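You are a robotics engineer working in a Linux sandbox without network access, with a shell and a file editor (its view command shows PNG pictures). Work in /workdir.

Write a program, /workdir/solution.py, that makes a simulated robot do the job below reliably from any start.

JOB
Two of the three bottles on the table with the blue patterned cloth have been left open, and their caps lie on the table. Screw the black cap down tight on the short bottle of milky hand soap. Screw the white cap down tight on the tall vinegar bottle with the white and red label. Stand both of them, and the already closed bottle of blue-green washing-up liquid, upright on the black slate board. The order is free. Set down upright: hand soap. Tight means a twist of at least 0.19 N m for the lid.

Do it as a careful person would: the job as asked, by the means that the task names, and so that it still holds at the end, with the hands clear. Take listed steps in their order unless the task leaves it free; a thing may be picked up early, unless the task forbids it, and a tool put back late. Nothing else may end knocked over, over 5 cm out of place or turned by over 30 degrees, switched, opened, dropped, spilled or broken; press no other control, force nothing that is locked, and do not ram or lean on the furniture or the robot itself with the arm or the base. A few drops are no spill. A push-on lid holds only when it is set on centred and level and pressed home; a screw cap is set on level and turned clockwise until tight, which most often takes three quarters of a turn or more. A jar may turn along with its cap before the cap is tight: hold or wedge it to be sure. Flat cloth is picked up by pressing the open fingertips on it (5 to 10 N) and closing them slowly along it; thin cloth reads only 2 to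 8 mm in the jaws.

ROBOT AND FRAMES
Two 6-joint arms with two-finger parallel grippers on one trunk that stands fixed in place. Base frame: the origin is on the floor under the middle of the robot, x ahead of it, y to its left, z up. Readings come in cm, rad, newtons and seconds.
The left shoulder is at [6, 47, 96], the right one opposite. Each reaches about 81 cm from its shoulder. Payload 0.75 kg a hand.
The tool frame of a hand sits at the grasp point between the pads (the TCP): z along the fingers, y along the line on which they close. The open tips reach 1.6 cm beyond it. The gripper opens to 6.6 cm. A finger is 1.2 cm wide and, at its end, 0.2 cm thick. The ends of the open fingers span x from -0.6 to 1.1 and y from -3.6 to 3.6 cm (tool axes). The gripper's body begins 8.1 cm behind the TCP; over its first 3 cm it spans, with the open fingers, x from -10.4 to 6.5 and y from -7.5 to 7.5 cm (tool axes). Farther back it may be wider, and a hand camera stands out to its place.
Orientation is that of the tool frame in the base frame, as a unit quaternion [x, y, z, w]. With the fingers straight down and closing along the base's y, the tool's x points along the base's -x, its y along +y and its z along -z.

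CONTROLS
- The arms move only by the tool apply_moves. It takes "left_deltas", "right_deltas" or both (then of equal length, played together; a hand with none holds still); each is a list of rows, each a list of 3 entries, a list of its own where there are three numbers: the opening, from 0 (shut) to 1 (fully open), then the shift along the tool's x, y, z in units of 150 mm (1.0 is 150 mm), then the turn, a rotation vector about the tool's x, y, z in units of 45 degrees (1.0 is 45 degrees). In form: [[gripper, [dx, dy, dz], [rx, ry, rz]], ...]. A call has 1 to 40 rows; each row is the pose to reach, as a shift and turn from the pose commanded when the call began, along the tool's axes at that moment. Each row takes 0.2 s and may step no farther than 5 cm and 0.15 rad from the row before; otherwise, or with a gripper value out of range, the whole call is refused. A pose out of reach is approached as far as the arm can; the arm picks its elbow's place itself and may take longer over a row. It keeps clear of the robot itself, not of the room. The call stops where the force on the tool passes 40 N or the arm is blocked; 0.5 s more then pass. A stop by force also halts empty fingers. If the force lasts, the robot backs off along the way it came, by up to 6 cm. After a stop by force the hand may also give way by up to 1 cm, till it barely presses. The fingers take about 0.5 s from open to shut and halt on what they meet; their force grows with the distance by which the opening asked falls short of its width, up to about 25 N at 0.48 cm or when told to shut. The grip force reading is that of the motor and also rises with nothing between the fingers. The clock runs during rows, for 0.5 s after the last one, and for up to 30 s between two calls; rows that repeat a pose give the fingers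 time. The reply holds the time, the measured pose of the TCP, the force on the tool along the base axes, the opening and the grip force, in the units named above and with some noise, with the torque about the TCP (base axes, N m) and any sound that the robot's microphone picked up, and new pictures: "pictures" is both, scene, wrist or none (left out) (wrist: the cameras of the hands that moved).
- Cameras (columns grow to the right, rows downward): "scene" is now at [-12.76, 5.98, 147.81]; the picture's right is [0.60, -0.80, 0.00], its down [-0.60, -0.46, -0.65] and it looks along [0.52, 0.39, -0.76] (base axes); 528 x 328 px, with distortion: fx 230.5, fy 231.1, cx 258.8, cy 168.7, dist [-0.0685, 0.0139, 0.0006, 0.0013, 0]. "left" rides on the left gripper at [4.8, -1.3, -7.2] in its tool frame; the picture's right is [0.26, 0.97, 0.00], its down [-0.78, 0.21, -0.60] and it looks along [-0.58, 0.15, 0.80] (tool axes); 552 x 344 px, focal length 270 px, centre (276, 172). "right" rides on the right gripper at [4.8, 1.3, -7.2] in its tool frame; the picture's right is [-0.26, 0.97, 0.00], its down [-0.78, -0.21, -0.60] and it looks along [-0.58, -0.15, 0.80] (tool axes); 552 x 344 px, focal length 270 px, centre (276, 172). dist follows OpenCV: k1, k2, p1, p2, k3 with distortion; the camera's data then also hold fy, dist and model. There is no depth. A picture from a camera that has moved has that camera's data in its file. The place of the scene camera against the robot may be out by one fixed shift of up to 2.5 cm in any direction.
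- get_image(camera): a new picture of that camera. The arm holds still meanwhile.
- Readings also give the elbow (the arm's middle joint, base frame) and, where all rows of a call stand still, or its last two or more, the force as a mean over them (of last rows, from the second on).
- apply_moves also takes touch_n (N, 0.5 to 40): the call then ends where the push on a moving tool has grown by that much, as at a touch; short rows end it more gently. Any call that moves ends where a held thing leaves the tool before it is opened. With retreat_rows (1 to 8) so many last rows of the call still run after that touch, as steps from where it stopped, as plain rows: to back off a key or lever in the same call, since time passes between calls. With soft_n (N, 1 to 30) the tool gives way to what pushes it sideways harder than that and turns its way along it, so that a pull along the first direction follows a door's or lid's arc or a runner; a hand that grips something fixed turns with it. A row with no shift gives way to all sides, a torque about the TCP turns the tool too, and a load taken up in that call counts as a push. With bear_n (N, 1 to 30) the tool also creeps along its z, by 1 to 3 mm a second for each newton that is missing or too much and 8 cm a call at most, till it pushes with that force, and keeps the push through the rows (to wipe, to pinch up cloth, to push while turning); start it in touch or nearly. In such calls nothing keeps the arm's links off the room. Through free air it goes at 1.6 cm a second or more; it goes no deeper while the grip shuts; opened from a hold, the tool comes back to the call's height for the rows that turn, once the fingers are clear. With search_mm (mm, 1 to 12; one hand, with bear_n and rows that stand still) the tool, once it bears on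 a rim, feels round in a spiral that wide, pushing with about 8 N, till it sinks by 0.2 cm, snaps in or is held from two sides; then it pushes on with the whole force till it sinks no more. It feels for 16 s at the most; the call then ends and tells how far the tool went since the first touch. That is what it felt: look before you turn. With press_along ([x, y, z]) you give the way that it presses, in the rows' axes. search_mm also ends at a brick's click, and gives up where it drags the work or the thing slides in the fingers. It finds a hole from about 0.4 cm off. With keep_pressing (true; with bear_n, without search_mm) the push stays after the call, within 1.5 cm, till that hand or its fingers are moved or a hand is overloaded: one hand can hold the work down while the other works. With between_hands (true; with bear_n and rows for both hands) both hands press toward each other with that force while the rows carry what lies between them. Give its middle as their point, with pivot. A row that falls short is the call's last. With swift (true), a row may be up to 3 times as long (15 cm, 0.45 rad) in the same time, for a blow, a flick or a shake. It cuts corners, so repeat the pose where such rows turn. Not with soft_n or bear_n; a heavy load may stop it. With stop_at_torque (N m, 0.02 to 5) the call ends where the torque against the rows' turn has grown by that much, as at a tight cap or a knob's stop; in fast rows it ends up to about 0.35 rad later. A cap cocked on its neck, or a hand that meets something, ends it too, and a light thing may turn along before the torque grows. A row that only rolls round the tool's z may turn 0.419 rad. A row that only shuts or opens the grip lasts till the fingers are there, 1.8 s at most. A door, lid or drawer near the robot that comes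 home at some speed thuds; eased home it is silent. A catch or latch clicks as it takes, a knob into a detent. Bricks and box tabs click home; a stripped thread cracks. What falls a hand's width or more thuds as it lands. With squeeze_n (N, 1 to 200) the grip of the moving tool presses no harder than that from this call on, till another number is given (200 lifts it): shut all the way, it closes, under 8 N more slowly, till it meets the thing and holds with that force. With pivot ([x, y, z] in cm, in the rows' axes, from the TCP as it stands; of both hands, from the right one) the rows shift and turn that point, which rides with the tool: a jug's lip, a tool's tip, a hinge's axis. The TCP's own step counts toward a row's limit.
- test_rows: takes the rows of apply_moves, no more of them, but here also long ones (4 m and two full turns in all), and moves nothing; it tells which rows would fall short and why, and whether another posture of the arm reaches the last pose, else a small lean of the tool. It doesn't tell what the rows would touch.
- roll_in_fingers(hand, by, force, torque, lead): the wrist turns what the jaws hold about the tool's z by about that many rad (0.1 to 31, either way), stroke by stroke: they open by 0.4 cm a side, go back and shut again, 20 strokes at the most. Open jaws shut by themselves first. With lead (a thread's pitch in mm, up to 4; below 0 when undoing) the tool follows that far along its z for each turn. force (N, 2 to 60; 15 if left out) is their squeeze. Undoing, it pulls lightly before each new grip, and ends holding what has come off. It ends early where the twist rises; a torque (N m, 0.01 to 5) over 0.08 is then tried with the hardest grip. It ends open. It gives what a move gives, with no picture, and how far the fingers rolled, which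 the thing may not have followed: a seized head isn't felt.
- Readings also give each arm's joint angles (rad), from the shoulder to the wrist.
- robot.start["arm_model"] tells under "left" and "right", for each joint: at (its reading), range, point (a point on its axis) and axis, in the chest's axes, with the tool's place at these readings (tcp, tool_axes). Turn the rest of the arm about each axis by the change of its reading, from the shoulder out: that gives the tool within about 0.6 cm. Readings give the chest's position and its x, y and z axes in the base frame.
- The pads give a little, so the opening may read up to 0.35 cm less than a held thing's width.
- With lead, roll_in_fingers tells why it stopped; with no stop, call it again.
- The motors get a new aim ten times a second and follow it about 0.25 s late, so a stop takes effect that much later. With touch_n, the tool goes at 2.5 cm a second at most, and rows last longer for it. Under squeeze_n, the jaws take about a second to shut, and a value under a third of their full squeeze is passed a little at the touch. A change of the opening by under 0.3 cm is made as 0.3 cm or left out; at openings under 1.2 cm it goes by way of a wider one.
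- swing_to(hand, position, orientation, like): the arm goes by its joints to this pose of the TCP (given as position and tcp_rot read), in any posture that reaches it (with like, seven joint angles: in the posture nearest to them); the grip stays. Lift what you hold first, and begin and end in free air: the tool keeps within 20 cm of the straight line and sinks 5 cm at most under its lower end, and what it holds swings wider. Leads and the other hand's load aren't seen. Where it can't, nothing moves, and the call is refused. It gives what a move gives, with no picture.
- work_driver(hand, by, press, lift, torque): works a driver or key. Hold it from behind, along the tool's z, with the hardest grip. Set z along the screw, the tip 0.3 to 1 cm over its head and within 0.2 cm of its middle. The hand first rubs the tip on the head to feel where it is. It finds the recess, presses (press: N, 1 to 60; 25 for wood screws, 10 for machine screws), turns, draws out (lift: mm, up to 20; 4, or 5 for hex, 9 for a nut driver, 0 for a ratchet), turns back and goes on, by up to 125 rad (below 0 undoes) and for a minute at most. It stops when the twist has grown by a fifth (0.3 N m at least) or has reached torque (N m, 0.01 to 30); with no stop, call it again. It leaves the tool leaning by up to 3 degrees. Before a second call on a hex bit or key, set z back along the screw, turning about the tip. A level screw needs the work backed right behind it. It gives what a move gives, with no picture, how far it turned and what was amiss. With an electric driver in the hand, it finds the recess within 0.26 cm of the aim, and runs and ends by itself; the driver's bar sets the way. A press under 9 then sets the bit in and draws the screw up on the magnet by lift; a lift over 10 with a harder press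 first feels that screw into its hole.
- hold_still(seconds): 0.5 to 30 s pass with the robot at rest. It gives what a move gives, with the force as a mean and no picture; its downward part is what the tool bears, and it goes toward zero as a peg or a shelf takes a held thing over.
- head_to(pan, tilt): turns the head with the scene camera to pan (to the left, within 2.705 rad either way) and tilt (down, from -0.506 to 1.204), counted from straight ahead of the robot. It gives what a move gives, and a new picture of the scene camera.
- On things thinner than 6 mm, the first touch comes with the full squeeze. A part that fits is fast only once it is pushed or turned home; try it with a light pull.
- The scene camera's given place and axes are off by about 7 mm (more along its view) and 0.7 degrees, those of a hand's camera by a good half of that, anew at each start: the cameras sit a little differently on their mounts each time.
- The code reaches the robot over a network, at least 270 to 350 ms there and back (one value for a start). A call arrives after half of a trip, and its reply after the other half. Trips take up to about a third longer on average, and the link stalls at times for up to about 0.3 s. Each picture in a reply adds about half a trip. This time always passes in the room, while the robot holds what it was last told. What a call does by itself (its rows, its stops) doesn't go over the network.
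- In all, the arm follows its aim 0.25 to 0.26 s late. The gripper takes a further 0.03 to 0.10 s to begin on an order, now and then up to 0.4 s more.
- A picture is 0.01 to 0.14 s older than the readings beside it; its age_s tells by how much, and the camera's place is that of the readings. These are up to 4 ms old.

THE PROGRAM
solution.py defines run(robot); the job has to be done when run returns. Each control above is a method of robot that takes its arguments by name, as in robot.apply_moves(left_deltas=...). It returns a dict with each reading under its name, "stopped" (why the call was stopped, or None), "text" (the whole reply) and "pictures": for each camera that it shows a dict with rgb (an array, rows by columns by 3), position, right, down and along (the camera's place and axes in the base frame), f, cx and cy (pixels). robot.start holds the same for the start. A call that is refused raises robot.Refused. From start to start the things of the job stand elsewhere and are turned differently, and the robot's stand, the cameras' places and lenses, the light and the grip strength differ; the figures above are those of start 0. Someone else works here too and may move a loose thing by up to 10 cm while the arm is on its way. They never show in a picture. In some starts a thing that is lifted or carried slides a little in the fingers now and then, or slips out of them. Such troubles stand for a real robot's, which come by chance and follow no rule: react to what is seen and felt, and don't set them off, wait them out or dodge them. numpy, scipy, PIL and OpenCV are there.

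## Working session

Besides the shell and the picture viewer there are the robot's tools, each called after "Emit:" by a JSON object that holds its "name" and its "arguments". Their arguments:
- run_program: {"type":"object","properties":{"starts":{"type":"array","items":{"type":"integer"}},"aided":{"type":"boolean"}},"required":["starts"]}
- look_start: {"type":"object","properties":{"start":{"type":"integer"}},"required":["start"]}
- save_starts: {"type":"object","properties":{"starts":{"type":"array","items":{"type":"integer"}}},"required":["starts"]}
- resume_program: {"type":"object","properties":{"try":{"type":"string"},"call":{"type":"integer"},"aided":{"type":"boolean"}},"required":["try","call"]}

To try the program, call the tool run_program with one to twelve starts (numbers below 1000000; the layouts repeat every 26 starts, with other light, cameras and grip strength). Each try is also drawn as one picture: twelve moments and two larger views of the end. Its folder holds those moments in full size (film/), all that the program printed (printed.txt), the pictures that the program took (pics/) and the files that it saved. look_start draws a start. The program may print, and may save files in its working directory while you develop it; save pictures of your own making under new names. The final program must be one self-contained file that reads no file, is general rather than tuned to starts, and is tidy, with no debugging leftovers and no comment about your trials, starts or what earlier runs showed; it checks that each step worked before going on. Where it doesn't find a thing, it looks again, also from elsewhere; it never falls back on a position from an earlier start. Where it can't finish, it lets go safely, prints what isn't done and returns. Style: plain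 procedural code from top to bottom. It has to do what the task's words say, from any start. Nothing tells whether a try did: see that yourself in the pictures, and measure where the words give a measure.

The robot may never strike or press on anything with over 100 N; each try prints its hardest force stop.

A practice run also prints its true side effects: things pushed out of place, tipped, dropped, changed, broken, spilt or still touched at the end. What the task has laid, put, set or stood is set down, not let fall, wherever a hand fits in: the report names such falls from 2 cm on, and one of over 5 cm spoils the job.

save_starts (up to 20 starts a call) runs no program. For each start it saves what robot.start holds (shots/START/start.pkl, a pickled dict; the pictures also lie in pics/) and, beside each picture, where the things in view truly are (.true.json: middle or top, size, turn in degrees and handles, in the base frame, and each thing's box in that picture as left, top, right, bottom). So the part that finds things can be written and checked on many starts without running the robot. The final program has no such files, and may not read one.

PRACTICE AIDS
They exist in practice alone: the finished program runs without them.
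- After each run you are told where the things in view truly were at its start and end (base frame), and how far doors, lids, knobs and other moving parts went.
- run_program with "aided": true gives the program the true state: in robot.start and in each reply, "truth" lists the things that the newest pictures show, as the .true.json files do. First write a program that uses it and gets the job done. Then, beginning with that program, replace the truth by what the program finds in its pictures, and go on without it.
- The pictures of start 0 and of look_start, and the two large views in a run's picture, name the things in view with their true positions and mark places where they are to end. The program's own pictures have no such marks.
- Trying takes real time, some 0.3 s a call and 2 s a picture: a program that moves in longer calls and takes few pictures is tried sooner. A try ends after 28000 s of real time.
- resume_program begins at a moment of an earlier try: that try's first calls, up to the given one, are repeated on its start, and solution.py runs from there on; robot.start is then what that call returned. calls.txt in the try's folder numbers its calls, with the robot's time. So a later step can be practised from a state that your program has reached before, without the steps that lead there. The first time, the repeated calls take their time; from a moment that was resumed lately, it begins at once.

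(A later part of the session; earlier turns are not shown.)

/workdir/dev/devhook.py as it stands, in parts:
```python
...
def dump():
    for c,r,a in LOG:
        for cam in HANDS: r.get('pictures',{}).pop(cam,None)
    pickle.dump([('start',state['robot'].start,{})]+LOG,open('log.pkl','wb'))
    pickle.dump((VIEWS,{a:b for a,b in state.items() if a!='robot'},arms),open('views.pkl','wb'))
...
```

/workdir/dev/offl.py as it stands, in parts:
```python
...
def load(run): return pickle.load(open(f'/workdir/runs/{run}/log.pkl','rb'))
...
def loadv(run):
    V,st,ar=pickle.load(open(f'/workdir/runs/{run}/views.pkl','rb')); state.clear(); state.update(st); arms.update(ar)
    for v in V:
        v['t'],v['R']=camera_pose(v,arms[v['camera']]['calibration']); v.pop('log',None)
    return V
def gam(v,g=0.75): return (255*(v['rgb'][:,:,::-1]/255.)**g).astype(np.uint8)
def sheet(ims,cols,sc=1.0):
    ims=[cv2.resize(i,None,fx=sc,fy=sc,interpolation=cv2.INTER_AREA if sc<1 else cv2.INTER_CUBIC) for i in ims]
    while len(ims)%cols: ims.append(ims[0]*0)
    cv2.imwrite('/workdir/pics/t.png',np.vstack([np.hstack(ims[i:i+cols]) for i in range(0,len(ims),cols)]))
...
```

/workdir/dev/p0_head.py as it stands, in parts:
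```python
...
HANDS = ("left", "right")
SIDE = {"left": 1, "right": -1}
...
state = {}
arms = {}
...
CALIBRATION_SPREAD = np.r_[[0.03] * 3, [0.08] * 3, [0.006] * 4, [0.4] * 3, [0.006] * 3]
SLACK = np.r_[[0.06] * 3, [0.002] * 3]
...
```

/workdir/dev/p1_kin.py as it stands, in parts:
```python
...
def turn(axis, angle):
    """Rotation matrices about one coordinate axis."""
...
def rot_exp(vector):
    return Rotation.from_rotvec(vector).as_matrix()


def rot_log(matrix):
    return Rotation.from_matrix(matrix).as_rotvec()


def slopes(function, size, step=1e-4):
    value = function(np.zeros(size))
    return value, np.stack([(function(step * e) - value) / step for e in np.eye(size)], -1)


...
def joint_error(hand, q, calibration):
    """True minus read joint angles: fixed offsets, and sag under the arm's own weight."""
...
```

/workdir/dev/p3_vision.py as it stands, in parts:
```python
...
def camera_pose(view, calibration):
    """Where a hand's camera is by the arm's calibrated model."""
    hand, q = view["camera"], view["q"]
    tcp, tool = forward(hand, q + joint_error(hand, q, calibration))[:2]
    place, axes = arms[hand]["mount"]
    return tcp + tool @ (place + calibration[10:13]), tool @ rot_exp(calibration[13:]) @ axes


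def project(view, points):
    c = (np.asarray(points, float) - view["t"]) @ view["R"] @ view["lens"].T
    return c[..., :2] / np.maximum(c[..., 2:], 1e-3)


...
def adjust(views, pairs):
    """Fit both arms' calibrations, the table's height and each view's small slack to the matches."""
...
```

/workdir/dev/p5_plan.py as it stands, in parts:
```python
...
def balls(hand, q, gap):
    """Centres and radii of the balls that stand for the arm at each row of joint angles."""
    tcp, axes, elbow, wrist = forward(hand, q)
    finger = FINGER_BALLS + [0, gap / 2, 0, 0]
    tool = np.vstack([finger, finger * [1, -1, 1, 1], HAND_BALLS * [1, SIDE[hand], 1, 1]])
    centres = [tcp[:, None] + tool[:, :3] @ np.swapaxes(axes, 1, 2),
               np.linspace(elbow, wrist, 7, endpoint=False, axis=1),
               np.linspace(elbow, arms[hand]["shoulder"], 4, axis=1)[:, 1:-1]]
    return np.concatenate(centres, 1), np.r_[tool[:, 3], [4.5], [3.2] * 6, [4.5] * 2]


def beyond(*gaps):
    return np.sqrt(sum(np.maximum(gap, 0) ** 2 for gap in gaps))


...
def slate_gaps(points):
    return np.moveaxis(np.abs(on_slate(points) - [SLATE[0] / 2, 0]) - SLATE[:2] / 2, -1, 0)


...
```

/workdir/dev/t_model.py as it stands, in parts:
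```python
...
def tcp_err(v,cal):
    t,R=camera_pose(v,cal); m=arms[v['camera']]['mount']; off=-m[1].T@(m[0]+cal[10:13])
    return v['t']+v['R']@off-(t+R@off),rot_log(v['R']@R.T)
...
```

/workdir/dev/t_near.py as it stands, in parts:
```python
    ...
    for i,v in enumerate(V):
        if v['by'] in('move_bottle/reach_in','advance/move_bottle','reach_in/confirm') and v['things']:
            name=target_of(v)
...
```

```bash
cd /workdir/dev; cat > t_all.py <<'E'
from offl import *
from t_model import tcp_err
runs=sys.argv[2:]
CALIBRATION_SPREAD[6:10]=float(sys.argv[1]); SLACK*=3
out={}
for run in runs:
    V,pairs,ar,table=pickle.load(open(f'/workdir/pics/pairs_{run}.pkl','rb')); arms.clear(); arms.update(ar); state['table']=table
    pairs={k:(p[0][::max(1,len(p[0])//60)],p[1][::max(1,len(p[0])//60)]) for k,p in pairs.items()}
    n=[sum(len(p[0]) for k,p in pairs.items() if a in k) for a in range(len(V))]
    t=time.time(); adjust(V,pairs)
    W=[v for v,k in zip(V,n) if k>100]
    E=np.array([np.r_[tcp_err(v,arms[v['camera']]['calibration'])] for v in W]); first=np.array([v['first'] for v in W])
    print(run,round(time.time()-t),len(W),'table %.2f'%state['table'],'survey',np.sqrt((E[first]**2).mean(0))*[1,1,1,57,57,57],'near',np.sqrt((E[~first]**2).mean(0))*[1,1,1,57,57,57],'max %.2f'%np.linalg.norm(E[:,:3],axis=1).max())
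    for h in HANDS: print('     ',arms[h]['calibration']*np.r_[[1000]*10,[1]*3,[1000]*3])
    out[run]=W,{h:dict(a) for h,a in arms.items()}
pickle.dump(out,open('/workdir/pics/all_%s.pkl'%runs[0],'wb'))
E
(timeout 560 python3 t_all.py 0.002 025_start1 026_start11 026_start3 025_start0 > /tmp/a.txt &  timeout 560 python3 t_all.py 0.002 026_start8 026_start5 026_start9 026_start6 > /tmp/b.txt; wait); cat /tmp/a.txt /tmp/b.txt
```

```text
025_start1 39 53 table 74.78 survey [0.09 0.05 0.12 0.11 0.1  0.09] near [0.07 0.04 0.07 0.13 0.08 0.08] max 0.26
      [ 28.76   6.82  -4.62 -47.73 -44.18   6.83  -0.07   1.43  -0.17   0.42   0.59  -0.43  -0.59   1.68  -2.44   0.28]
      [  2.41  10.18  -9.54 -50.88  35.92 -77.44  -0.12   0.24   0.97   0.59   0.19   0.06  -0.82  -2.51  -2.66  -0.44]
026_start11 11 34 table 74.94 survey [0.11 0.08 0.14 0.16 0.15 0.1 ] near [0.13 0.1  0.09 0.19 0.21 0.15] max 0.45
      [  7.76  12.7    3.05 -61.47  35.19 -20.54  -0.96   0.64   0.16  -1.66  -0.08   0.23  -0.12   6.3   -4.92  -0.11]
      [11.75  8.51 -3.01 -4.88 -4.74 38.84 -0.33 -0.36 -0.12 -0.04 -0.3  -0.48  0.2  -8.43 -1.31  0.65]
026_start3 29 45 table 75.05 survey [0.04 0.04 0.06 0.1  0.17 0.06] near [0.04 0.03 0.05 0.08 0.06 0.07] max 0.15
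      [  8.59   1.49  -2.54 -65.23   9.92  22.71   0.27  -0.22   0.69   0.23  -0.99   0.16   0.4    9.26  -4.38  -0.02]
      [ -0.94   4.02  -3.74  34.84 -44.4  -47.63  -0.17   0.07  -0.7    0.07  -0.17  -0.19   0.18  -0.34  -3.81  -0.12]
025_start0 12 38 table 75.07 survey [0.05 0.04 0.05 0.06 0.1  0.05] near [0.03 0.04 0.04 0.08 0.08 0.07] max 0.14
      [-12.52  -4.29   2.44  30.38  13.83 -26.68   0.19  -0.1    0.5   -0.65   0.14  -0.45  -0.38  -2.35   3.13   0.62]
      [ -0.76 -11.72  13.8   16.11 -13.59  40.65   0.12  -0.58   0.17  -0.42   0.57  -0.29  -0.92   7.23   0.24   0.7 ]
026_start8 37 46 table 75.02 survey [0.02 0.03 0.04 0.12 0.1  0.04] near [0.04 0.04 0.04 0.07 0.08 0.05] max 0.14
      [ 11.9   -2.31  -1.26 -36.37   8.71 -19.37   0.39  -0.55   1.42   0.51  -0.2    0.26  -0.27  -4.01  -4.    -0.12]
      [ -2.22  -3.71   2.75   6.89  -1.09 -49.81   0.16   0.05   0.03   0.42   0.37  -0.    -0.18  -6.78 -12.36  -0.16]
026_start5 22 40 table 75.11 survey [0.04 0.05 0.08 0.12 0.16 0.04] near [0.04 0.04 0.05 0.08 0.08 0.08] max 0.21
      [ 14.19  -4.96  -3.86 -49.3   37.6  -14.69   0.57  -0.49   0.9    0.51   0.08   0.02   0.29  -2.61  -5.18   0.04]
      [ -4.28  -5.4   -0.7   28.32  13.09 108.19   0.33   0.32   0.16  -0.15  -0.5    0.03   0.16  -0.55  -1.34   0.45]
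026_start9 33 53 table 75.10 survey [0.05 0.05 0.08 0.1  0.09 0.05] near [0.06 0.03 0.05 0.08 0.1  0.07] max 0.24
      [-2.4  -9.58  9.29 -8.44 26.94 20.9   0.46  0.06  0.8   0.34  0.26 -0.03  0.32  4.04 -2.07 -0.16]
      [-5.49 -6.4  -0.1  42.7   7.39 38.29  0.01  0.04  0.6  -0.59  0.56  0.42 -0.27  4.07  4.83 -0.09]
026_start6 11 49 table 75.05 survey [0.03 0.05 0.07 0.09 0.13 0.05] near [0.03 0.03 0.03 0.07 0.09 0.06] max 0.17
      [ 14.73   1.67   2.62 -70.72  21.82 -24.83  -0.02   0.43   0.68  -0.29  -0.25   0.11  -0.14  -0.01   2.04   0.1 ]
      [-20.82  -3.57   0.54  85.81  -8.15  -9.52  -0.01   0.4   -0.8   -0.71   0.35  -0.45   0.42   2.48   4.11   0.56]
```

```bash
cd /workdir/dev; cat > t_res.py <<'E'
from offl import *
from t_model import tcp_err
import itertools
D={}
for p in glob.glob('/workdir/pics/all_*.pkl'): D.update(pickle.load(open(p,'rb')))
for run in sys.argv[1:]:
    W,ar=D[run]; arms.clear(); arms.update(ar); L=load(run)
    for h in HANDS:
        print(run,h)
        for v in W:
            if v['camera']!=h: continue
            cal=arms[h]['calibration']
            def f(s):
                c=cal.copy(); c[:6]+=s; t,R=camera_pose(v,c); return np.r_[v['t']-t,rot_log(v['R']@R.T)*20]
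            e,J=slopes(f,6); dq=-np.linalg.solve(J.T@J+np.eye(6)*4,J.T@e)
            # last direction
            k=v['call']; d=np.zeros(6)
            qs=[np.delete(L[j][1][h+'_joint angles'],2) for j in range(k+1) if h+'_joint angles' in L[j][1]]
            for j in range(6):
                for q in qs[::-1]:
                    if abs(qs[-1][j]-q[j])>0.02: d[j]=np.sign(qs[-1][j]-q[j]); break
            print('  %3d'%k,v['q'],'e',e[:3],np.round(e[3:]*50),'dq',np.round(dq*1000),d.astype(int))
E
python3 t_res.py 026_start11 025_start1 | cut -c1-200
```

```text
026_start11 left
    5 [ 0.6   0.18  1.17 -0.01  1.3  -2.75] e [-0.09 -0.11  0.15] [-3. -4.  3.] dq [ 4. -1. -2. -2. -2.  7.] [ 1  1 -1  0 -1 -1]
    7 [ 1.23 -0.42  1.97 -0.22  0.78 -2.44] e [-0.15 -0.   -0.03] [-2. -2. -2.] dq [ 5. -2.  4. -6. -2.  6.] [ 1 -1  1 -1 -1  1]
    9 [ 1.89  0.31  1.2  -0.77  1.69 -2.35] e [-0.2  -0.07 -0.46] [ 6. -6. -1.] dq [ 4.  5.  9. -3. -2.  7.] [ 1  1 -1 -1  1  1]
   11 [ 1.05 -0.14  1.55 -0.16  1.51  0.62] e [-0.18 -0.07 -0.04] [ 5. -5.  3.] dq [ 9. -0.  2. -8.  3. 10.] [-1 -1  1  1 -1  1]
   13 [0.51 0.31 1.17 0.35 1.19 2.18] e [-0.03 -0.14  0.12] [ 1. -1.  2.] dq [ 3.  2. -6. -3.  3.  6.] [-1  1 -1  1 -1  1]
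   15 [ 0.74 -0.46  1.99  0.39  0.85  2.52] e [-0.16 -0.07  0.15] [-2. -2. -1.] dq [ 6. -3. -2. -4. -0.  7.] [ 1 -1  1  1 -1  1]
   17 [ 1.74 -0.37  1.95 -0.51  1.47  2.82] e [-0.1   0.08 -0.16] [ 5. -1.  4.] dq [ 6.  1.  4. -1.  5.  7.] [ 1  1 -1 -1  1  1]
   36 [ 1.33  0.21  2.17 -1.88  0.81 -0.7 ] e [ 0.11  0.13 -0.1 ] [ 2. -5.  1.] dq [ -4.   2.   4. -10.   4.   6.] [ 1  1  1 -1 -1 -1]
   38 [ 1.29  0.28  2.13 -1.96  0.79 -0.65] e [ 0.11  0.11 -0.09] [ 1. -4.  1.] dq [-4.  2.  3. -8.  4.  5.] [-1  1 -1 -1 -1  1]
   52 [ 0.83  0.59  1.46 -1.83  0.46 -1.04] e [ 0.11  0.01 -0.09] [-1. -2. -0.] dq [-2.  4. -3. -7. -0.  6.] [ 1 -1  1 -1  1  1]
   55 [0.2  0.59 1.64 1.2  1.58 0.87] e [ 0.15 -0.04  0.17] [ 4. -2.  2.] dq [-0. -2. -7. -2. -1.  8.] [ 1  1 -1  1 -1  1]
   57 [0.27 0.57 1.71 1.25 1.5  0.81] e [ 0.17 -0.06  0.1 ] [6. 0. 1.] dq [ 0.  0. -8. -3. -1. 10.] [ 1  1  1  1 -1 -1]
   62 [0.36 0.57 1.66 1.31 1.47 0.89] e [ 0.14 -0.08  0.16] [ 6. -1.  1.] dq [ 0. -1. -8. -5. -1. 11.] [ 1  1 -1 -1  1  1]
   68 [0.19 0.62 1.57 1.22 1.6  0.87] e [ 0.17 -0.08  0.14] [ 4. -1.  1.] dq [ 1.  1. -9. -2. -0.  9.] [-1 -1 -1 -1  1  1]
   71 [0.94 0.29 2.01 0.06 0.79 1.62] e [ 0.12  0.1  -0.09] [ 8. -6.  6.] dq [ -1.   1.   0. -12.   2.  13.] [ 1  1  1 -1 -1  1]
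   88 [0.76 0.33 1.44 0.06 1.32 2.82] e [ 0.06 -0.03  0.01] [ 2. -3.  6.] dq [ 1.  2. -3. -4.  1.  7.] [-1  1 -1 -1  1  1]
   96 [0.77 0.39 1.41 0.07 1.29 2.8 ] e [ 0.04 -0.02 -0.01] [ 2. -2.  7.] dq [ 1.  1. -2. -3.  0.  8.] [ 1  1 -1 -1  1 -1]
  118 [ 1.11 -0.51  2.12  0.24  0.62 -2.89] e [-0.1  -0.05  0.04] [-0. -1. -0.] dq [ 5. -0. -1. -6. -0.  7.] [ 1  1  1  1 -1 -1]
  120 [ 0.25  0.22  1.14  0.41  1.34 -1.72] e [-0.05 -0.17  0.2 ] [-1. -7.  3.] dq [ 5. -3. -2. -3. -6.  6.] [-1  1 -1  1  1  1]
  122 [ 1.33  0.31  1.22 -0.96  1.3  -1.67] e [-0.09 -0.08 -0.16] [ 1. -5. -1.] dq [ 2.  1.  5. -6. -2.  7.] [ 1  1  1 -1 -1  1]
  124 [ 2.32 -0.92  2.58 -1.01  1.6  -1.54] e [ 0.06  0.14 -0.09] [ 4. -4. -0.] dq [ 5. -6.  6.  0.  7. -3.] [ 1 -1  1 -1  1  1]
  127 [0.69 0.19 1.14 0.41 1.49 2.79] e [-0.15 -0.16  0.08] [ 0. -2.  1.] dq [ 6. -1. -2. -4. -1.  7.] [-1  1 -1  1 -1  1]
  129 [ 1.51 -0.53  1.99 -0.31  0.87  2.85] e [-0.2   0.   -0.09] [ 3.  1. -1.] dq [ 9. -0.  2. -4.  4.  8.] [ 1 -1  1 -1 -1  1]
  146 [ 1.08  0.01  2.56 -2.3   0.78 -0.38] e [0.16 0.13 0.01] [ 0. -5.  2.] dq [ -8.   1.   1. -10.   3.   3.] [ 1  1  1 -1 -1 -1]
  183 [ 1.07 -0.01  2.56 -2.31  0.79 -0.4 ] e [0.11 0.12 0.03] [-0. -6.  1.] dq [ -6.   1.   2. -10.   5.   3.] [ 1  1  1 -1 -1 -1]
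026_start11 right
   20 [ 0.45  0.24  1.18  0.32  1.15 -2.86] e [-0.17  0.02  0.09] [ 0. -0. -2.] dq [ 2. -5.  5. -2. -1.  4.] [ 1  1 -1  1 -1 -1]
   22 [ 2.31 -0.97  2.32 -0.84  1.66 -2.24] e [ 0.11  0.08 -0.1 ] [ 0. -2.  0.] dq [-13.  -1.   4.   0. -11.  -8.] [ 1 -1  1 -1  1  1]
   24 [ 1.18  0.32  1.24 -0.62  1.07 -1.88] e [-0.12  0.08  0.03] [-0. -0. -0.] dq [ 3.  1. -2. -1.  3.  2.] [-1  1 -1  1 -1  1]
   26 [ 1.77  0.31  1.22 -0.77  1.62 -1.65] e [-0.04  0.11  0.01] [-0. -0. -1.] dq [ 0.  5. -7. -1.  3. -1.] [ 1  1 -1 -1  1  1]
   29 [ 0.38 -0.07  1.74  0.85  1.19  1.57] e [0.03 0.09 0.06] [-1. -0. -0.] dq [ 2.  2. -5. -3.  0.  5.] [-1 -1  1  1 -1  1]
   31 [0.06 0.32 1.16 0.78 1.7  2.13] e [0.02 0.03 0.07] [ 1.  0. -2.] dq [ 1.  0. -3.  1.  0.  3.] [-1  1 -1 -1  1  1]
   33 [1.16 0.06 1.58 0.06 0.83 2.79] e [0.09 0.02 0.  ] [-3. -2. -1.] dq [-1.  2. -4. -3.  4. -0.] [ 1 -1  1 -1 -1  1]
   82 [ 1.28  0.7   1.56 -1.91  0.58 -0.96] e [ 0.03 -0.01 -0.05] [-1. -0. -2.] dq [-0.  1. -1.  2.  1. -2.] [ 1  1 -1 -1 -1  1]
   84 [ 1.23  0.82  1.43 -1.89  0.53 -1.  ] e [ 0.05 -0.01 -0.03] [-1.  0. -1.] dq [-1.  1. -1.  1. -0. -2.] [-1  1 -1  1 -1 -1]
025_start1 left
    5 [ 0.85  0.18  1.38  0.39  1.01 -2.75] e [-0.01 -0.01 -0.04] [-2.  1.  1.] dq [ 0. -0.  2.  1. -3.  1.] [ 1  1 -1  1 -1 -1]
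    7 [ 1.86 -0.91  2.2  -0.72  1.41 -2.08] e [-0.13  0.03 -0.24] [-0. -1.  0.] dq [13. -2.  9. -7.  4. 14.] [ 1 -1  1 -1  1  1]
    9 [ 1.74  0.58  1.16 -0.85  1.53 -1.28] e [ 0.02 -0.06 -0.18] [ 4. -3.  4.] dq [-1.  6. -3. -2.  3.  2.] [-1  1 -1 -1  1  1]
   11 [ 0.94  0.19  1.21 -0.3   1.42 -0.21] e [-0.09 -0.07  0.04] [ 2. -4.  2.] dq [ 4.  1. -2. -6.  3.  5.] [-1 -1  1  1 -1  1]
   13 [ 0.95 -0.26  1.86  0.24  0.76  2.4 ] e [-0.13 -0.01 -0.04] [-1.  0. -1.] dq [ 4. -2.  3. -2. -2.  4.] [-1 -1  1  1 -1  1]
   15 [0.65 0.29 1.22 0.26 1.01 2.75] e [-0.06 -0.06  0.13] [ 0. -2. -0.] dq [ 2. -0. -3. -3.  2.  3.] [-1  1 -1  1  1  1]
   17 [ 1.52  0.09  1.49 -0.56  1.32  2.83] e [-0.07 -0.03 -0.14] [ 4. -1.  3.] dq [ 3.  3.  0. -2.  4.  4.] [ 1 -1  1 -1  1  1]
   57 [0.35 0.75 1.44 1.38 1.41 0.99] e [ 0.11 -0.03  0.12] [ 2.  0. -0.] dq [-0.  0. -7. -3.  1.  7.] [ 1  1 -1  1 -1  1]
   60 [0.42 0.73 1.47 1.44 1.36 0.96] e [ 0.1  -0.06  0.09] [ 1. -0. -1.] dq [ 0.  1. -7. -3.  1.  6.] [ 1  1  1  1 -1 -1]
   64 [0.51 0.78 1.43 1.49 1.28 0.97] e [ 0.12 -0.02  0.07] [ 2. -1. -1.] dq [-1.  1. -6. -5.  0.  6.] [ 1  1 -1  1 -1  1]
   68 [0.4  0.67 1.53 1.43 1.37 0.95] e [0.06 0.   0.12] [ 1. -1. -0.] dq [-1. -1. -3. -3.  1.  4.] [-1 -1  1 -1  1 -1]
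   74 [0.24 0.68 1.56 1.35 1.49 0.89] e [ 0.09 -0.    0.12] [ 1. -1. -1.] dq [-0. -0. -5. -2.  1.  5.] [-1 -1  1 -1  1 -1]
   77 [ 0.96  0.62  1.46  0.04  1.11 -1.21] e [ 0.02 -0.01  0.  ] [ 4. -2.  3.] dq [ 0.  2. -3. -4.  3.  6.] [ 1  1 -1 -1 -1 -1]
   80 [ 0.96  0.66  1.52  0.05  0.99 -1.2 ] e [ 0.09 -0.03 -0.03] [5. 0. 2.] dq [-1.  4. -7. -3.  6.  3.] [ 1  1  1 -1 -1 -1]
   95 [0.76 0.55 1.11 0.05 1.52 2.79] e [ 0.03 -0.    0.08] [1. 1. 2.] dq [-0.  1. -4. -0.  5.  1.] [-1  1 -1 -1  1  1]
  104 [0.77 0.59 1.09 0.06 1.5  2.77] e [ 0.03 -0.08  0.06] [3. 0. 2.] dq [ 1.  4. -9. -2.  7.  3.] [ 1  1 -1 -1  1 -1]
  157 [0.97 0.62 1.56 1.8  0.56 1.1 ] e [ 0.1  -0.02 -0.04] [ 2. -1. -0.] dq [-2.  2. -3. -6. -0.  5.] [ 1  1 -1  1 -1  1]
  165 [ 1.32 -0.97  2.21 -0.28  1.23 -2.75] e [-0.15 -0.01 -0.1 ] [-5. -3. -1.] dq [ 16.  -4.   7. -11.  -4.  15.] [ 1 -1  1 -1 -1 -1]
  167 [ 0.71  0.28  1.17  0.01  1.12 -2.23] e [-0.08 -0.06  0.12] [-0. -1.  0.] dq [ 2. -0. -3. -2.  3.  3.] [-1  1 -1  1 -1  1]
  169 [ 1.72  0.23  1.34 -0.77  1.28 -1.69] e [-0.07 -0.02 -0.17] [ 2. -2.  2.] dq [ 2.  3.  2. -3.  1.  4.] [ 1 -1  1 -1  1  1]
  171 [0.82 0.24 1.15 0.18 1.59 0.93] e [-0.06 -0.09  0.07] [ 3. -2.  1.] dq [ 3.  2. -6. -4.  5.  4.] [-1 -1 -1  1  1  1]
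  173 [-0.01  0.37  1.13  0.91  1.58  1.57] e [-0.09 -0.04  0.23] [-0. -1. -3.] dq [ 1. -2. -4.  1.  5.  2.] [-1  1 -1  1  1  1]
  175 [ 0.85 -0.12  1.7   0.4   0.92  2.15] e [-0.1  -0.06 -0.  ] [0. 0. 0.] dq [ 4. -1.  1. -3. -1.  5.] [ 1 -1  1 -1 -1  1]
  215 [0.96 0.64 1.55 1.79 0.57 1.09] e [ 0.11 -0.02 -0.08] [ 2. -1. -0.] dq [-2.  3. -4. -5.  0.  3.] [ 1  1 -1  1 -1  1]
  273 [0.97 0.64 1.54 1.79 0.56 1.11] e [ 0.09 -0.03 -0.08] [ 2. -1.  1.] dq [-1.  3. -3. -4. -1.  2.] [ 1  1 -1  1 -1  1]
  333 [0.97 0.63 1.56 1.8  0.56 1.09] e [ 0.08 -0.05 -0.08] [ 2. -1. -0.] dq [-1.  3. -4. -5. -1.  3.] [ 1  1 -1  1 -1  1]
025_start1 right
   20 [ 0.77  0.16  1.3   0.34  1.26 -2.89] e [0.01 0.04 0.07] [-0. -1. -0.] dq [ 1.  1. -4. -2.  1.  2.] [ 1  1 -1  1 -1 -1]
   22 [ 1.95  0.18  1.39 -0.8   1.68 -2.21] e [0.07 0.09 0.06] [-1.  3. -1.] dq [-3.  2. -6.  2.  1. -4.] [ 1  1  1 -1  1  1]
   24 [ 2.18 -0.94  2.59 -0.85  1.51 -1.89] e [ 0.07 -0.03 -0.19] [-3.  2. -0.] dq [-5. -2.  5.  4. -5. -2.] [ 1 -1  1 -1 -1  1]
   26 [ 1.34 -0.19  1.84 -0.6   1.06 -1.49] e [-0.01 -0.05 -0.01] [-1.  1. -0.] dq [ 0. -1.  1.  0.  1. -0.] [-1  1 -1  1 -1  1]
   29 [ 0.7  -0.31  1.93  0.21  0.66  2.58] e [-0.15  0.02 -0.04] [ 0. -1. -0.] dq [ 4. -3.  4. -5. -2.  6.] [-1 -1  1  1 -1  1]
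   31 [ 0.75  0.27  1.13 -0.04  1.24  2.7 ] e [-0.04  0.09  0.09] [-0.  0. -1.] dq [ 2.  2. -6. -1.  5.  3.] [ 1  1 -1 -1  1  1]
   33 [ 0.99 -0.96  2.2  -0.13  1.11  2.8 ] e [-0.17  0.   -0.11] [-0.  1.  2.] dq [12. -4.  5. -6.  2.  9.] [ 1 -1  1 -1 -1  1]
   36 [0.36 0.82 1.16 1.19 1.71 1.16] e [0.15 0.02 0.01] [-1. -1. -1.] dq [-1.  4. -9. -0.  1.  5.] [ 1  1 -1  1  1  1]
   39 [0.43 0.77 1.3  1.24 1.62 1.1 ] e [ 0.11  0.04 -0.01] [-2. -3.  0.] dq [-0.  3. -8. -3. -0.  3.] [ 1 -1  1  1 -1 -1]
   42 [0.51 0.76 1.36 1.27 1.53 1.08] e [0.12 0.04 0.03] [-2. -4. -1.] dq [-1.  2. -7. -3. -1.  3.] [ 1 -1  1  1 -1 -1]
   54 [0.31 0.67 1.43 1.93 0.53 1.11] e [-0.04 -0.05  0.04] [-2. -2. -1.] dq [-0. -3.  3.  1. -2. -4.] [-1 -1  1  1  1 -1]
   89 [ 1.19  0.69  1.74 -2.15  0.53 -0.57] e [ 0.    0.   -0.03] [-0. -2. -0.] dq [ 0.  1. -0. -1.  2.  0.] [ 1  1 -1 -1 -1 -1]
   91 [ 1.14  0.77  1.59 -2.16  0.47 -0.6 ] e [-0.01  0.03 -0.03] [-1. -1. -2.] dq [ 1.  2. -2.  5.  2. -4.] [-1  1 -1 -1 -1 -1]
  119 [ 1.17  0.65  1.74 -2.18  0.52 -0.54] e [-0.01  0.02 -0.06] [ 0. -0. -1.] dq [ 1.  2. -1.  1.  2.  0.] [ 1 -1  1 -1  1  1]
  124 [ 1.15  0.51  1.51 -0.9   0.42 -1.88] e [ 0.01  0.05 -0.  ] [-0.  1. -0.] dq [ 0.  1. -3.  3.  1. -3.] [ 1  1 -1 -1 -1 -1]
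  127 [ 1.12  0.59  1.41 -0.86  0.39 -1.93] e [ 0.01  0.05 -0.01] [-2.  1.  1.] dq [ 0.  1. -3.  6.  2. -6.] [-1  1 -1  1 -1 -1]
  130 [ 1.09  0.73  1.24 -0.78  0.39 -2.02] e [ 0.01  0.1  -0.  ] [-1. -0.  0.] dq [ 1.  3. -6.  4.  3. -5.] [-1  1 -1  1 -1 -1]
  136 [ 0.69  0.67  1.21 -0.79  0.53 -1.97] e [0.04 0.04 0.06] [-1. -1.  1.] dq [-0.  1. -4.  2.  2. -5.] [-1  1 -1  1 -1 -1]
  142 [ 0.76  0.47  1.5  -0.93  0.53 -1.79] e [-0.04  0.04  0.02] [-1. -1. -1.] dq [ 1.  0. -0. -3.  2.  3.] [ 1 -1  1 -1  1  1]
  145 [0.64 0.2  2.18 0.05 0.74 2.67] e [-0.01  0.08 -0.02] [-2. -1.  0.] dq [ 3.  2. -2. -2.  1.  4.] [ 1  1  1  1 -1  1]
  148 [0.65 0.3  2.21 0.06 0.6  2.67] e [0.03 0.04 0.01] [-0. -0. -2.] dq [ 1.  1. -2. -0.  1.  3.] [ 1  1  1  1 -1 -1]
  204 [ 1.05  0.53  1.66  0.04  0.94 -0.13] e [-0.04  0.04  0.01] [-2. -0. -3.] dq [ 1.  1. -2. -2.  3.  5.] [ 1  1 -1 -1 -1 -1]
  207 [ 1.05  0.58  1.68  0.05  0.85 -0.12] e [-0.06  0.04 -0.01] [-4. -3. -2.] dq [ 2.  1. -1. -5.  2.  8.] [ 1  1  1 -1 -1 -1]
  262 [ 1.06  0.52  1.64  0.04  0.97 -0.12] e [-0.02  0.03  0.01] [-3. -1. -1.] dq [ 1.  1. -2. -2.  3.  3.] [ 1  1 -1 -1 -1 -1]
  265 [ 1.06  0.59  1.67  0.05  0.85 -0.12] e [-0.02  0.05  0.02] [-3. -0. -2.] dq [ 1.  1. -3. -2.  4.  5.] [ 1  1  1 -1 -1 -1]
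  322 [ 1.05  0.52  1.65  0.05  0.95 -0.13] e [-0.01  0.03  0.02] [-3. -0. -0.] dq [ 1.  1. -2. -2.  4.  2.] [ 1  1 -1 -1 -1 -1]
  325 [ 1.05  0.59  1.67  0.06  0.85 -0.13] e [-0.03  0.04  0.03] [-4. -2. -2.] dq [ 2.  1. -2. -5.  4.  7.] [ 1  1 -1  1 -1 -1]
```

```bash
cd /workdir/dev; cat > t_ext.py <<'E'
from offl import *
from scipy.optimize import least_squares
D={}
for p in glob.glob('/workdir/pics/all_*.pkl'): D.update(pickle.load(open(p,'rb')))
def fk(hand,q,c,x):
    arm,sign=arms[hand],-SIDE[hand]; upper,fore,tool=np.array(arm['links'])+x['links']
    q=q+c[:6]+x['gain']*q+x['sin']*np.sin(q)+x['cos']*np.cos(q)
    q=q+joint_error(hand,q,np.r_[np.zeros(6),x['sag']])
    B=rot_exp(np.r_[x['tilt'],0])
    waist=B@turn(2,sign*q[...,0]); up=waist@turn(1,q[...,1]+arm['crank'])
    elbow=arm['shoulder']+x['base']+upper*up[...,2]
    forearm=waist@turn(1,q[...,1])@turn(2,x['q3'][0])@turn(1,q[...,2]); wrist=elbow+fore*forearm[...,2]
    axes=forearm@turn(2,sign*q[...,3])@turn(1,q[...,4])@turn(2,sign*q[...,5])
    tcp=wrist+tool*axes[...,2]; place,ax=arm['mount']
    return tcp+axes@(place+c[6:9]),axes@rot_exp(c[9:])@ax
SZ=dict(links=3,gain=6,sin=6,cos=6,sag=4,tilt=2,base=3,q3=1)
for ext in ([],['tilt'],['base'],['links'],['gain'],['sag'],['q3'],['sin','cos'],['tilt','base'],['tilt','base','links','sag']):
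    out=[]; ps=[]
    for run,(W,ar) in sorted(D.items()):
        arms.clear(); arms.update(ar)
        data={h:(np.array([v['q'] for v in W if v['camera']==h]),np.array([v['t'] for v in W if v['camera']==h]),np.array([v['R'] for v in W if v['camera']==h])) for h in HANDS}
        n=12+sum(SZ[e] for e in ext)
        def res(p):
            r=[]; g=p[2*n:]
            for k,h in enumerate(HANDS):
                o=p[k*n:(k+1)*n]; x={e:np.zeros(s) for e,s in SZ.items()}; i=12
                for e in ext: x[e]=o[i:i+SZ[e]]; i+=SZ[e]
                q,t,R=data[h]; T,A=fk(h,q,o,x); G=turn(2,g[3])
                t=(t-[40,0,75])@G.T*(1+g[4])+[40,0,75]+g[:3]
                r.append(np.c_[T-t,25*rot_log(A@np.swapaxes(G@R,1,2))].ravel())
            return np.concatenate(r)
        s=least_squares(lambda p:np.r_[res(p),p*0.05],np.zeros(2*n+5),method='lm')
        out.append(np.sqrt((res(s.x)**2).mean())); ps.append(np.r_[s.x[12:n],s.x[n+12:2*n]])
    print(ext,np.array(out)*10)
    if ext in(['tilt'],['tilt','base']): print(np.array(ps)*np.tile(np.r_[1000,1000,np.ones(n-14)],2))
print(sorted(D))
E
timeout 550 python3 t_ext.py
```

```text
[] [0.37 0.62 1.02 0.42 0.5  0.38 0.39 0.51]Traceback (most recent call last):
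  File "/workdir/dev/t_ext.py", line 32, in <module>
    s=least_squares(lambda p:np.r_[res(p),p*0.05],np.zeros(2*n+5),method='lm')
    return func(*args, **kwargs)
    vector_fun = VectorFunction(
        fun_wrapped,
    ...<6 lines>...
        workers=workers
    )
    self._update_fun()
    ~~~~~~~~~~~~~~~~^^
    self.f = self.fun_wrapped(xp_copy(self.x))
             ~~~~~~~~~~~~~~~~^^^^^^^^^^^^^^^^^
    return np.atleast_1d(self.fun(x))
                         ~~~~~~~~^^^
    return self.f(x, *self.args, **self.kwargs)
           ~~~~~~^^^^^^^^^^^^^^^^^^^^^^^^^^^^^^
  File "/workdir/dev/t_ext.py", line 32, in <lambda>
    s=least_squares(lambda p:np.r_[res(p),p*0.05],np.zeros(2*n+5),method='lm')
                                   ~~~^^^
  File "/workdir/dev/t_ext.py", line 28, in res
    q,t,R=data[h]; T,A=fk(h,q,o,x); G=turn(2,g[3])
                       ~~^^^^^^^^^
  File "/workdir/dev/t_ext.py", line 15, in fk
    return tcp+axes@(place+c[6:9]),axes@rot_exp(c[9:])@ax
                                        ~~~~~~~^^^^^^^
  File "parts", line 52, in rot_exp
    def target_of(v):
               ^^^^^^
  File "scipy/spatial/transform/_rotation.pyx", line 1280, in scipy.spatial.transform._rotation.Rotation.from_rotvec
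ValueError: Expected `rot_vec` to have shape (3,) or (N, 3), got (5,)
```

```bash
cd /workdir/dev; sed -i 's/rot_exp(c\[9:\])/rot_exp(c[9:12])/' t_ext.py; timeout 550 python3 t_ext.py
```

```text
[] [0.37 0.62 1.02 0.42 0.5  0.38 0.39 0.51]
['tilt'] [0.25 0.36 0.26 0.25 0.25 0.2  0.25 0.27]
[[ -1.98   2.27   0.74   2.75]
 [  2.45  -6.82  -4.71   0.57]
 [  4.81 -11.43  -0.19  -2.93]
 [  5.59   1.58   4.61  -5.82]
 [  2.76   8.1    1.97   2.55]
 [  5.07  -2.11   5.32  -2.18]
 [  2.96   4.86  -0.37   2.47]
 [  0.61   4.36   2.83   6.42]]
['base'] [0.35 0.46 0.95 0.39 0.5  0.37 0.37 0.44]
['links'] [0.35 0.46 0.95 0.4  0.5  0.37 0.38 0.44]
['gain'] [0.35 0.56 0.9  0.38 0.45 0.36 0.34 0.44]
['sag'] [0.35 0.58 0.91 0.39 0.45 0.34 0.32 0.46]
['q3'] [0.37 0.6  1.01 0.42 0.5  0.37 0.39 0.5 ]
['sin', 'cos'] [0.34 0.52 0.87 0.36 0.41 0.33 0.32 0.43]
['tilt', 'base'] [0.23 0.25 0.23 0.24 0.24 0.2  0.22 0.21]
[[ -1.91   2.24  -0.     0.09   0.     0.21   2.    -0.04  -0.14   0.02]
 [  2.24  -5.46   0.03  -0.2   -0.05  -4.47   1.37   0.04   0.22  -0.11]
 [  4.6  -11.19  -0.    -0.09   0.04  -0.06  -2.59   0.08   0.21  -0.1 ]
 [  5.24   1.5    0.01  -0.02  -0.05   4.7   -5.49   0.03   0.04   0.08]
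 [  2.61   8.11  -0.04  -0.01  -0.04   1.77   2.7   -0.03   0.01   0.05]
 [  5.03  -2.22   0.     0.03  -0.01   5.2   -2.2    0.01  -0.02   0.03]
 [  2.75   4.89  -0.01  -0.07  -0.07  -0.07   2.68  -0.01   0.08   0.06]
 [  1.09   4.05  -0.03   0.11   0.09   3.12   5.71  -0.03  -0.11  -0.05]]
['tilt', 'base', 'links', 'sag'] [0.22 0.21 0.22 0.22 0.22 0.19 0.22 0.2 ]
['025_start0', '025_start1', '026_start11', '026_start3', '026_start5', '026_start6', '026_start8', '026_start9']
```

```bash
cd /workdir/dev; sed -n 1,18p ../runs/026_start9/calls.txt | cut -c1-220; cat > /tmp/q.py <<'E'
import sys; sys.path.insert(0,'/workdir/dev')
from offl import *
L=load('026_start9')
for k in range(8,16):
    c,r,a=L[k]; print(k,c,r['time_s'],r['left_joint angles'],r['left_position'],r['left_tcp_rot'],r['stopped']); 
print(L[12][1]['text'][:1500])
print(L[0][1]['arm_model']['left']['range'])
E
python3 /tmp/q.py
```

```text
1 2.5 s apply_moves
2 6.0 s apply_moves
3 7.5 s head_to
4 15.0 s apply_moves
5 16.0 s apply_moves
6 18.9 s apply_moves
7 20.0 s apply_moves
8 23.0 s apply_moves
9 24.0 s apply_moves
10 27.5 s apply_moves
11 28.6 s apply_moves
12 35.9 s apply_moves
13 37.8 s apply_moves
14 41.5 s apply_moves
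15 43.0 s apply_moves
16 47.9 s apply_moves
17 52.6 s apply_moves
18 54.6 s apply_moves
8 apply_moves 23.0 [2.281, -1.105, 0.0, 2.454, -0.803, 1.688, -2.281] [12.96, 33.22, 107.42] [0.74, -0.549, 0.385, 0.048] None
9 apply_moves 24.0 [2.283, -1.108, 0.0, 2.456, -0.805, 1.688, -2.281] [12.99, 33.23, 107.43] [0.739, -0.55, 0.386, 0.049] None
10 apply_moves 27.5 [1.789, 0.4, 0.0, 1.162, -0.759, 1.724, -1.99] [9.7, 0.9, 107.29] [0.89, -0.261, 0.361, -0.104] None
11 apply_moves 28.6 [1.787, 0.401, 0.0, 1.159, -0.759, 1.724, -1.99] [9.72, 0.85, 107.28] [0.89, -0.26, 0.36, -0.103] None
12 apply_moves 35.9 [1.782, 0.407, 0.0, 1.157, 0.745, 1.731, 1.23] [-16.36, 6.57, 106.92] [0.282, 0.885, 0.047, -0.367] None
13 apply_moves 37.8 [1.782, 0.407, 0.0, 1.157, 0.747, 1.731, 1.23] [-16.36, 6.57, 106.91] [0.281, 0.885, 0.048, -0.367] None
14 apply_moves 41.5 [1.782, 0.407, 0.0, 1.159, 0.747, 1.731, 1.23] [-16.35, 6.56, 106.9] [0.281, 0.885, 0.048, -0.367] None
15 apply_moves 43.0 [1.782, 0.407, 0.0, 1.157, 0.747, 1.737, 1.234] [-16.34, 6.63, 106.94] [0.28, 0.885, 0.051, -0.368] None
time_s: 35.9
left_position: [-16.36, 6.57, 106.92]
left_tcp_rot: [0.282, 0.885, 0.047, -0.367]
left_wrist_force: [-0.3, -2.9, 1.0]
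left_moment: [0.03, -0.14, -0.09]
left_finger_gap: 6.59
left_grip_force: 0.0
left_joint angles: [1.782, 0.407, 0.0, 1.157, 0.745, 1.731, 1.23]
left_elbow: [2.39, 30.09, 121.19]
left hand out of reach, approached as far as the arm can: row 31 (row 31: the arm would meet the robot's body; short by 1.1 cm and 0.105 rad)
right_position: [27.0, -46.31, 113.04]
right_tcp_rot: [0.003, 0.993, 0.01, 0.116]
right_wrist_force: [3.3, 0.0, 1.0]
right_moment: [-0.04, 0.08, -0.04]
right_finger_gap: 6.59
right_grip_force: 0.0
right_joint angles: [0.019, -0.613, 0.0, 1.895, 0.014, 1.627, 0.026]
right_elbow: [-6.38, -47.19, 124.02]
left joints allow a turn about the tool's z of: [0.349, -1.745]
chest position: [-0.0, 0.01, 95.99]
chest axes: [[1.0, 0.0, 0.0], [0.0, 1.0, 0.0], [0.0, 0.0, 1.0]]
head pan, tilt: [0.002, 0.902]
[[-3.05433, 3.05433], [-1.81514, 1.22173], [0.0, 0.0], [0.03491, 3.10669], [-3.05433, 3.05433], [-1.8326, 2.19911], [-3.05433, 3.05433]]
```

```bash
cd /workdir/dev; cp -r /workdir/dev /tmp/dev_026_backup 2>/dev/null; rm -f G.pkl V.pkl; cat > /tmp/q.py <<'E'
import sys; sys.path.insert(0,'/workdir/dev')
from offl import *
ims=[]
for run in ('026_start9','026_start3','026_start8','026_start6'):
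    V=loadv(run)
    for v in V:
        if v['by']=='advance/move_bottle' and beyond(*slate_gaps(v['pose'][0]))==0:
            im=gam(v).copy(); c,yaw=v['slate']
            P=np.array([[a*16.5,b*6.5,0] for a,b in((1,1),(1,-1),(-1,-1),(-1,1),(1,1))])@turn(2,yaw).T+[*c,state['table']+1.8]
            for a,b in zip(P,P[1:]):
                for p in np.linspace(a,b,20):
                    if (p-v['t'])@v['R'][:,2]>1: cv2.circle(im,tuple(np.clip(project(v,p),-999,999).astype(int).tolist()),1,(0,255,0),-1)
            cv2.putText(im,run[4:]+' %d'%v['call'],(5,18),0,0.65,(0,255,255),2); ims.append(im)
sheet(ims[:12],3,0.8)
E
python3 /tmp/q.py
```

```text
(no output)
```

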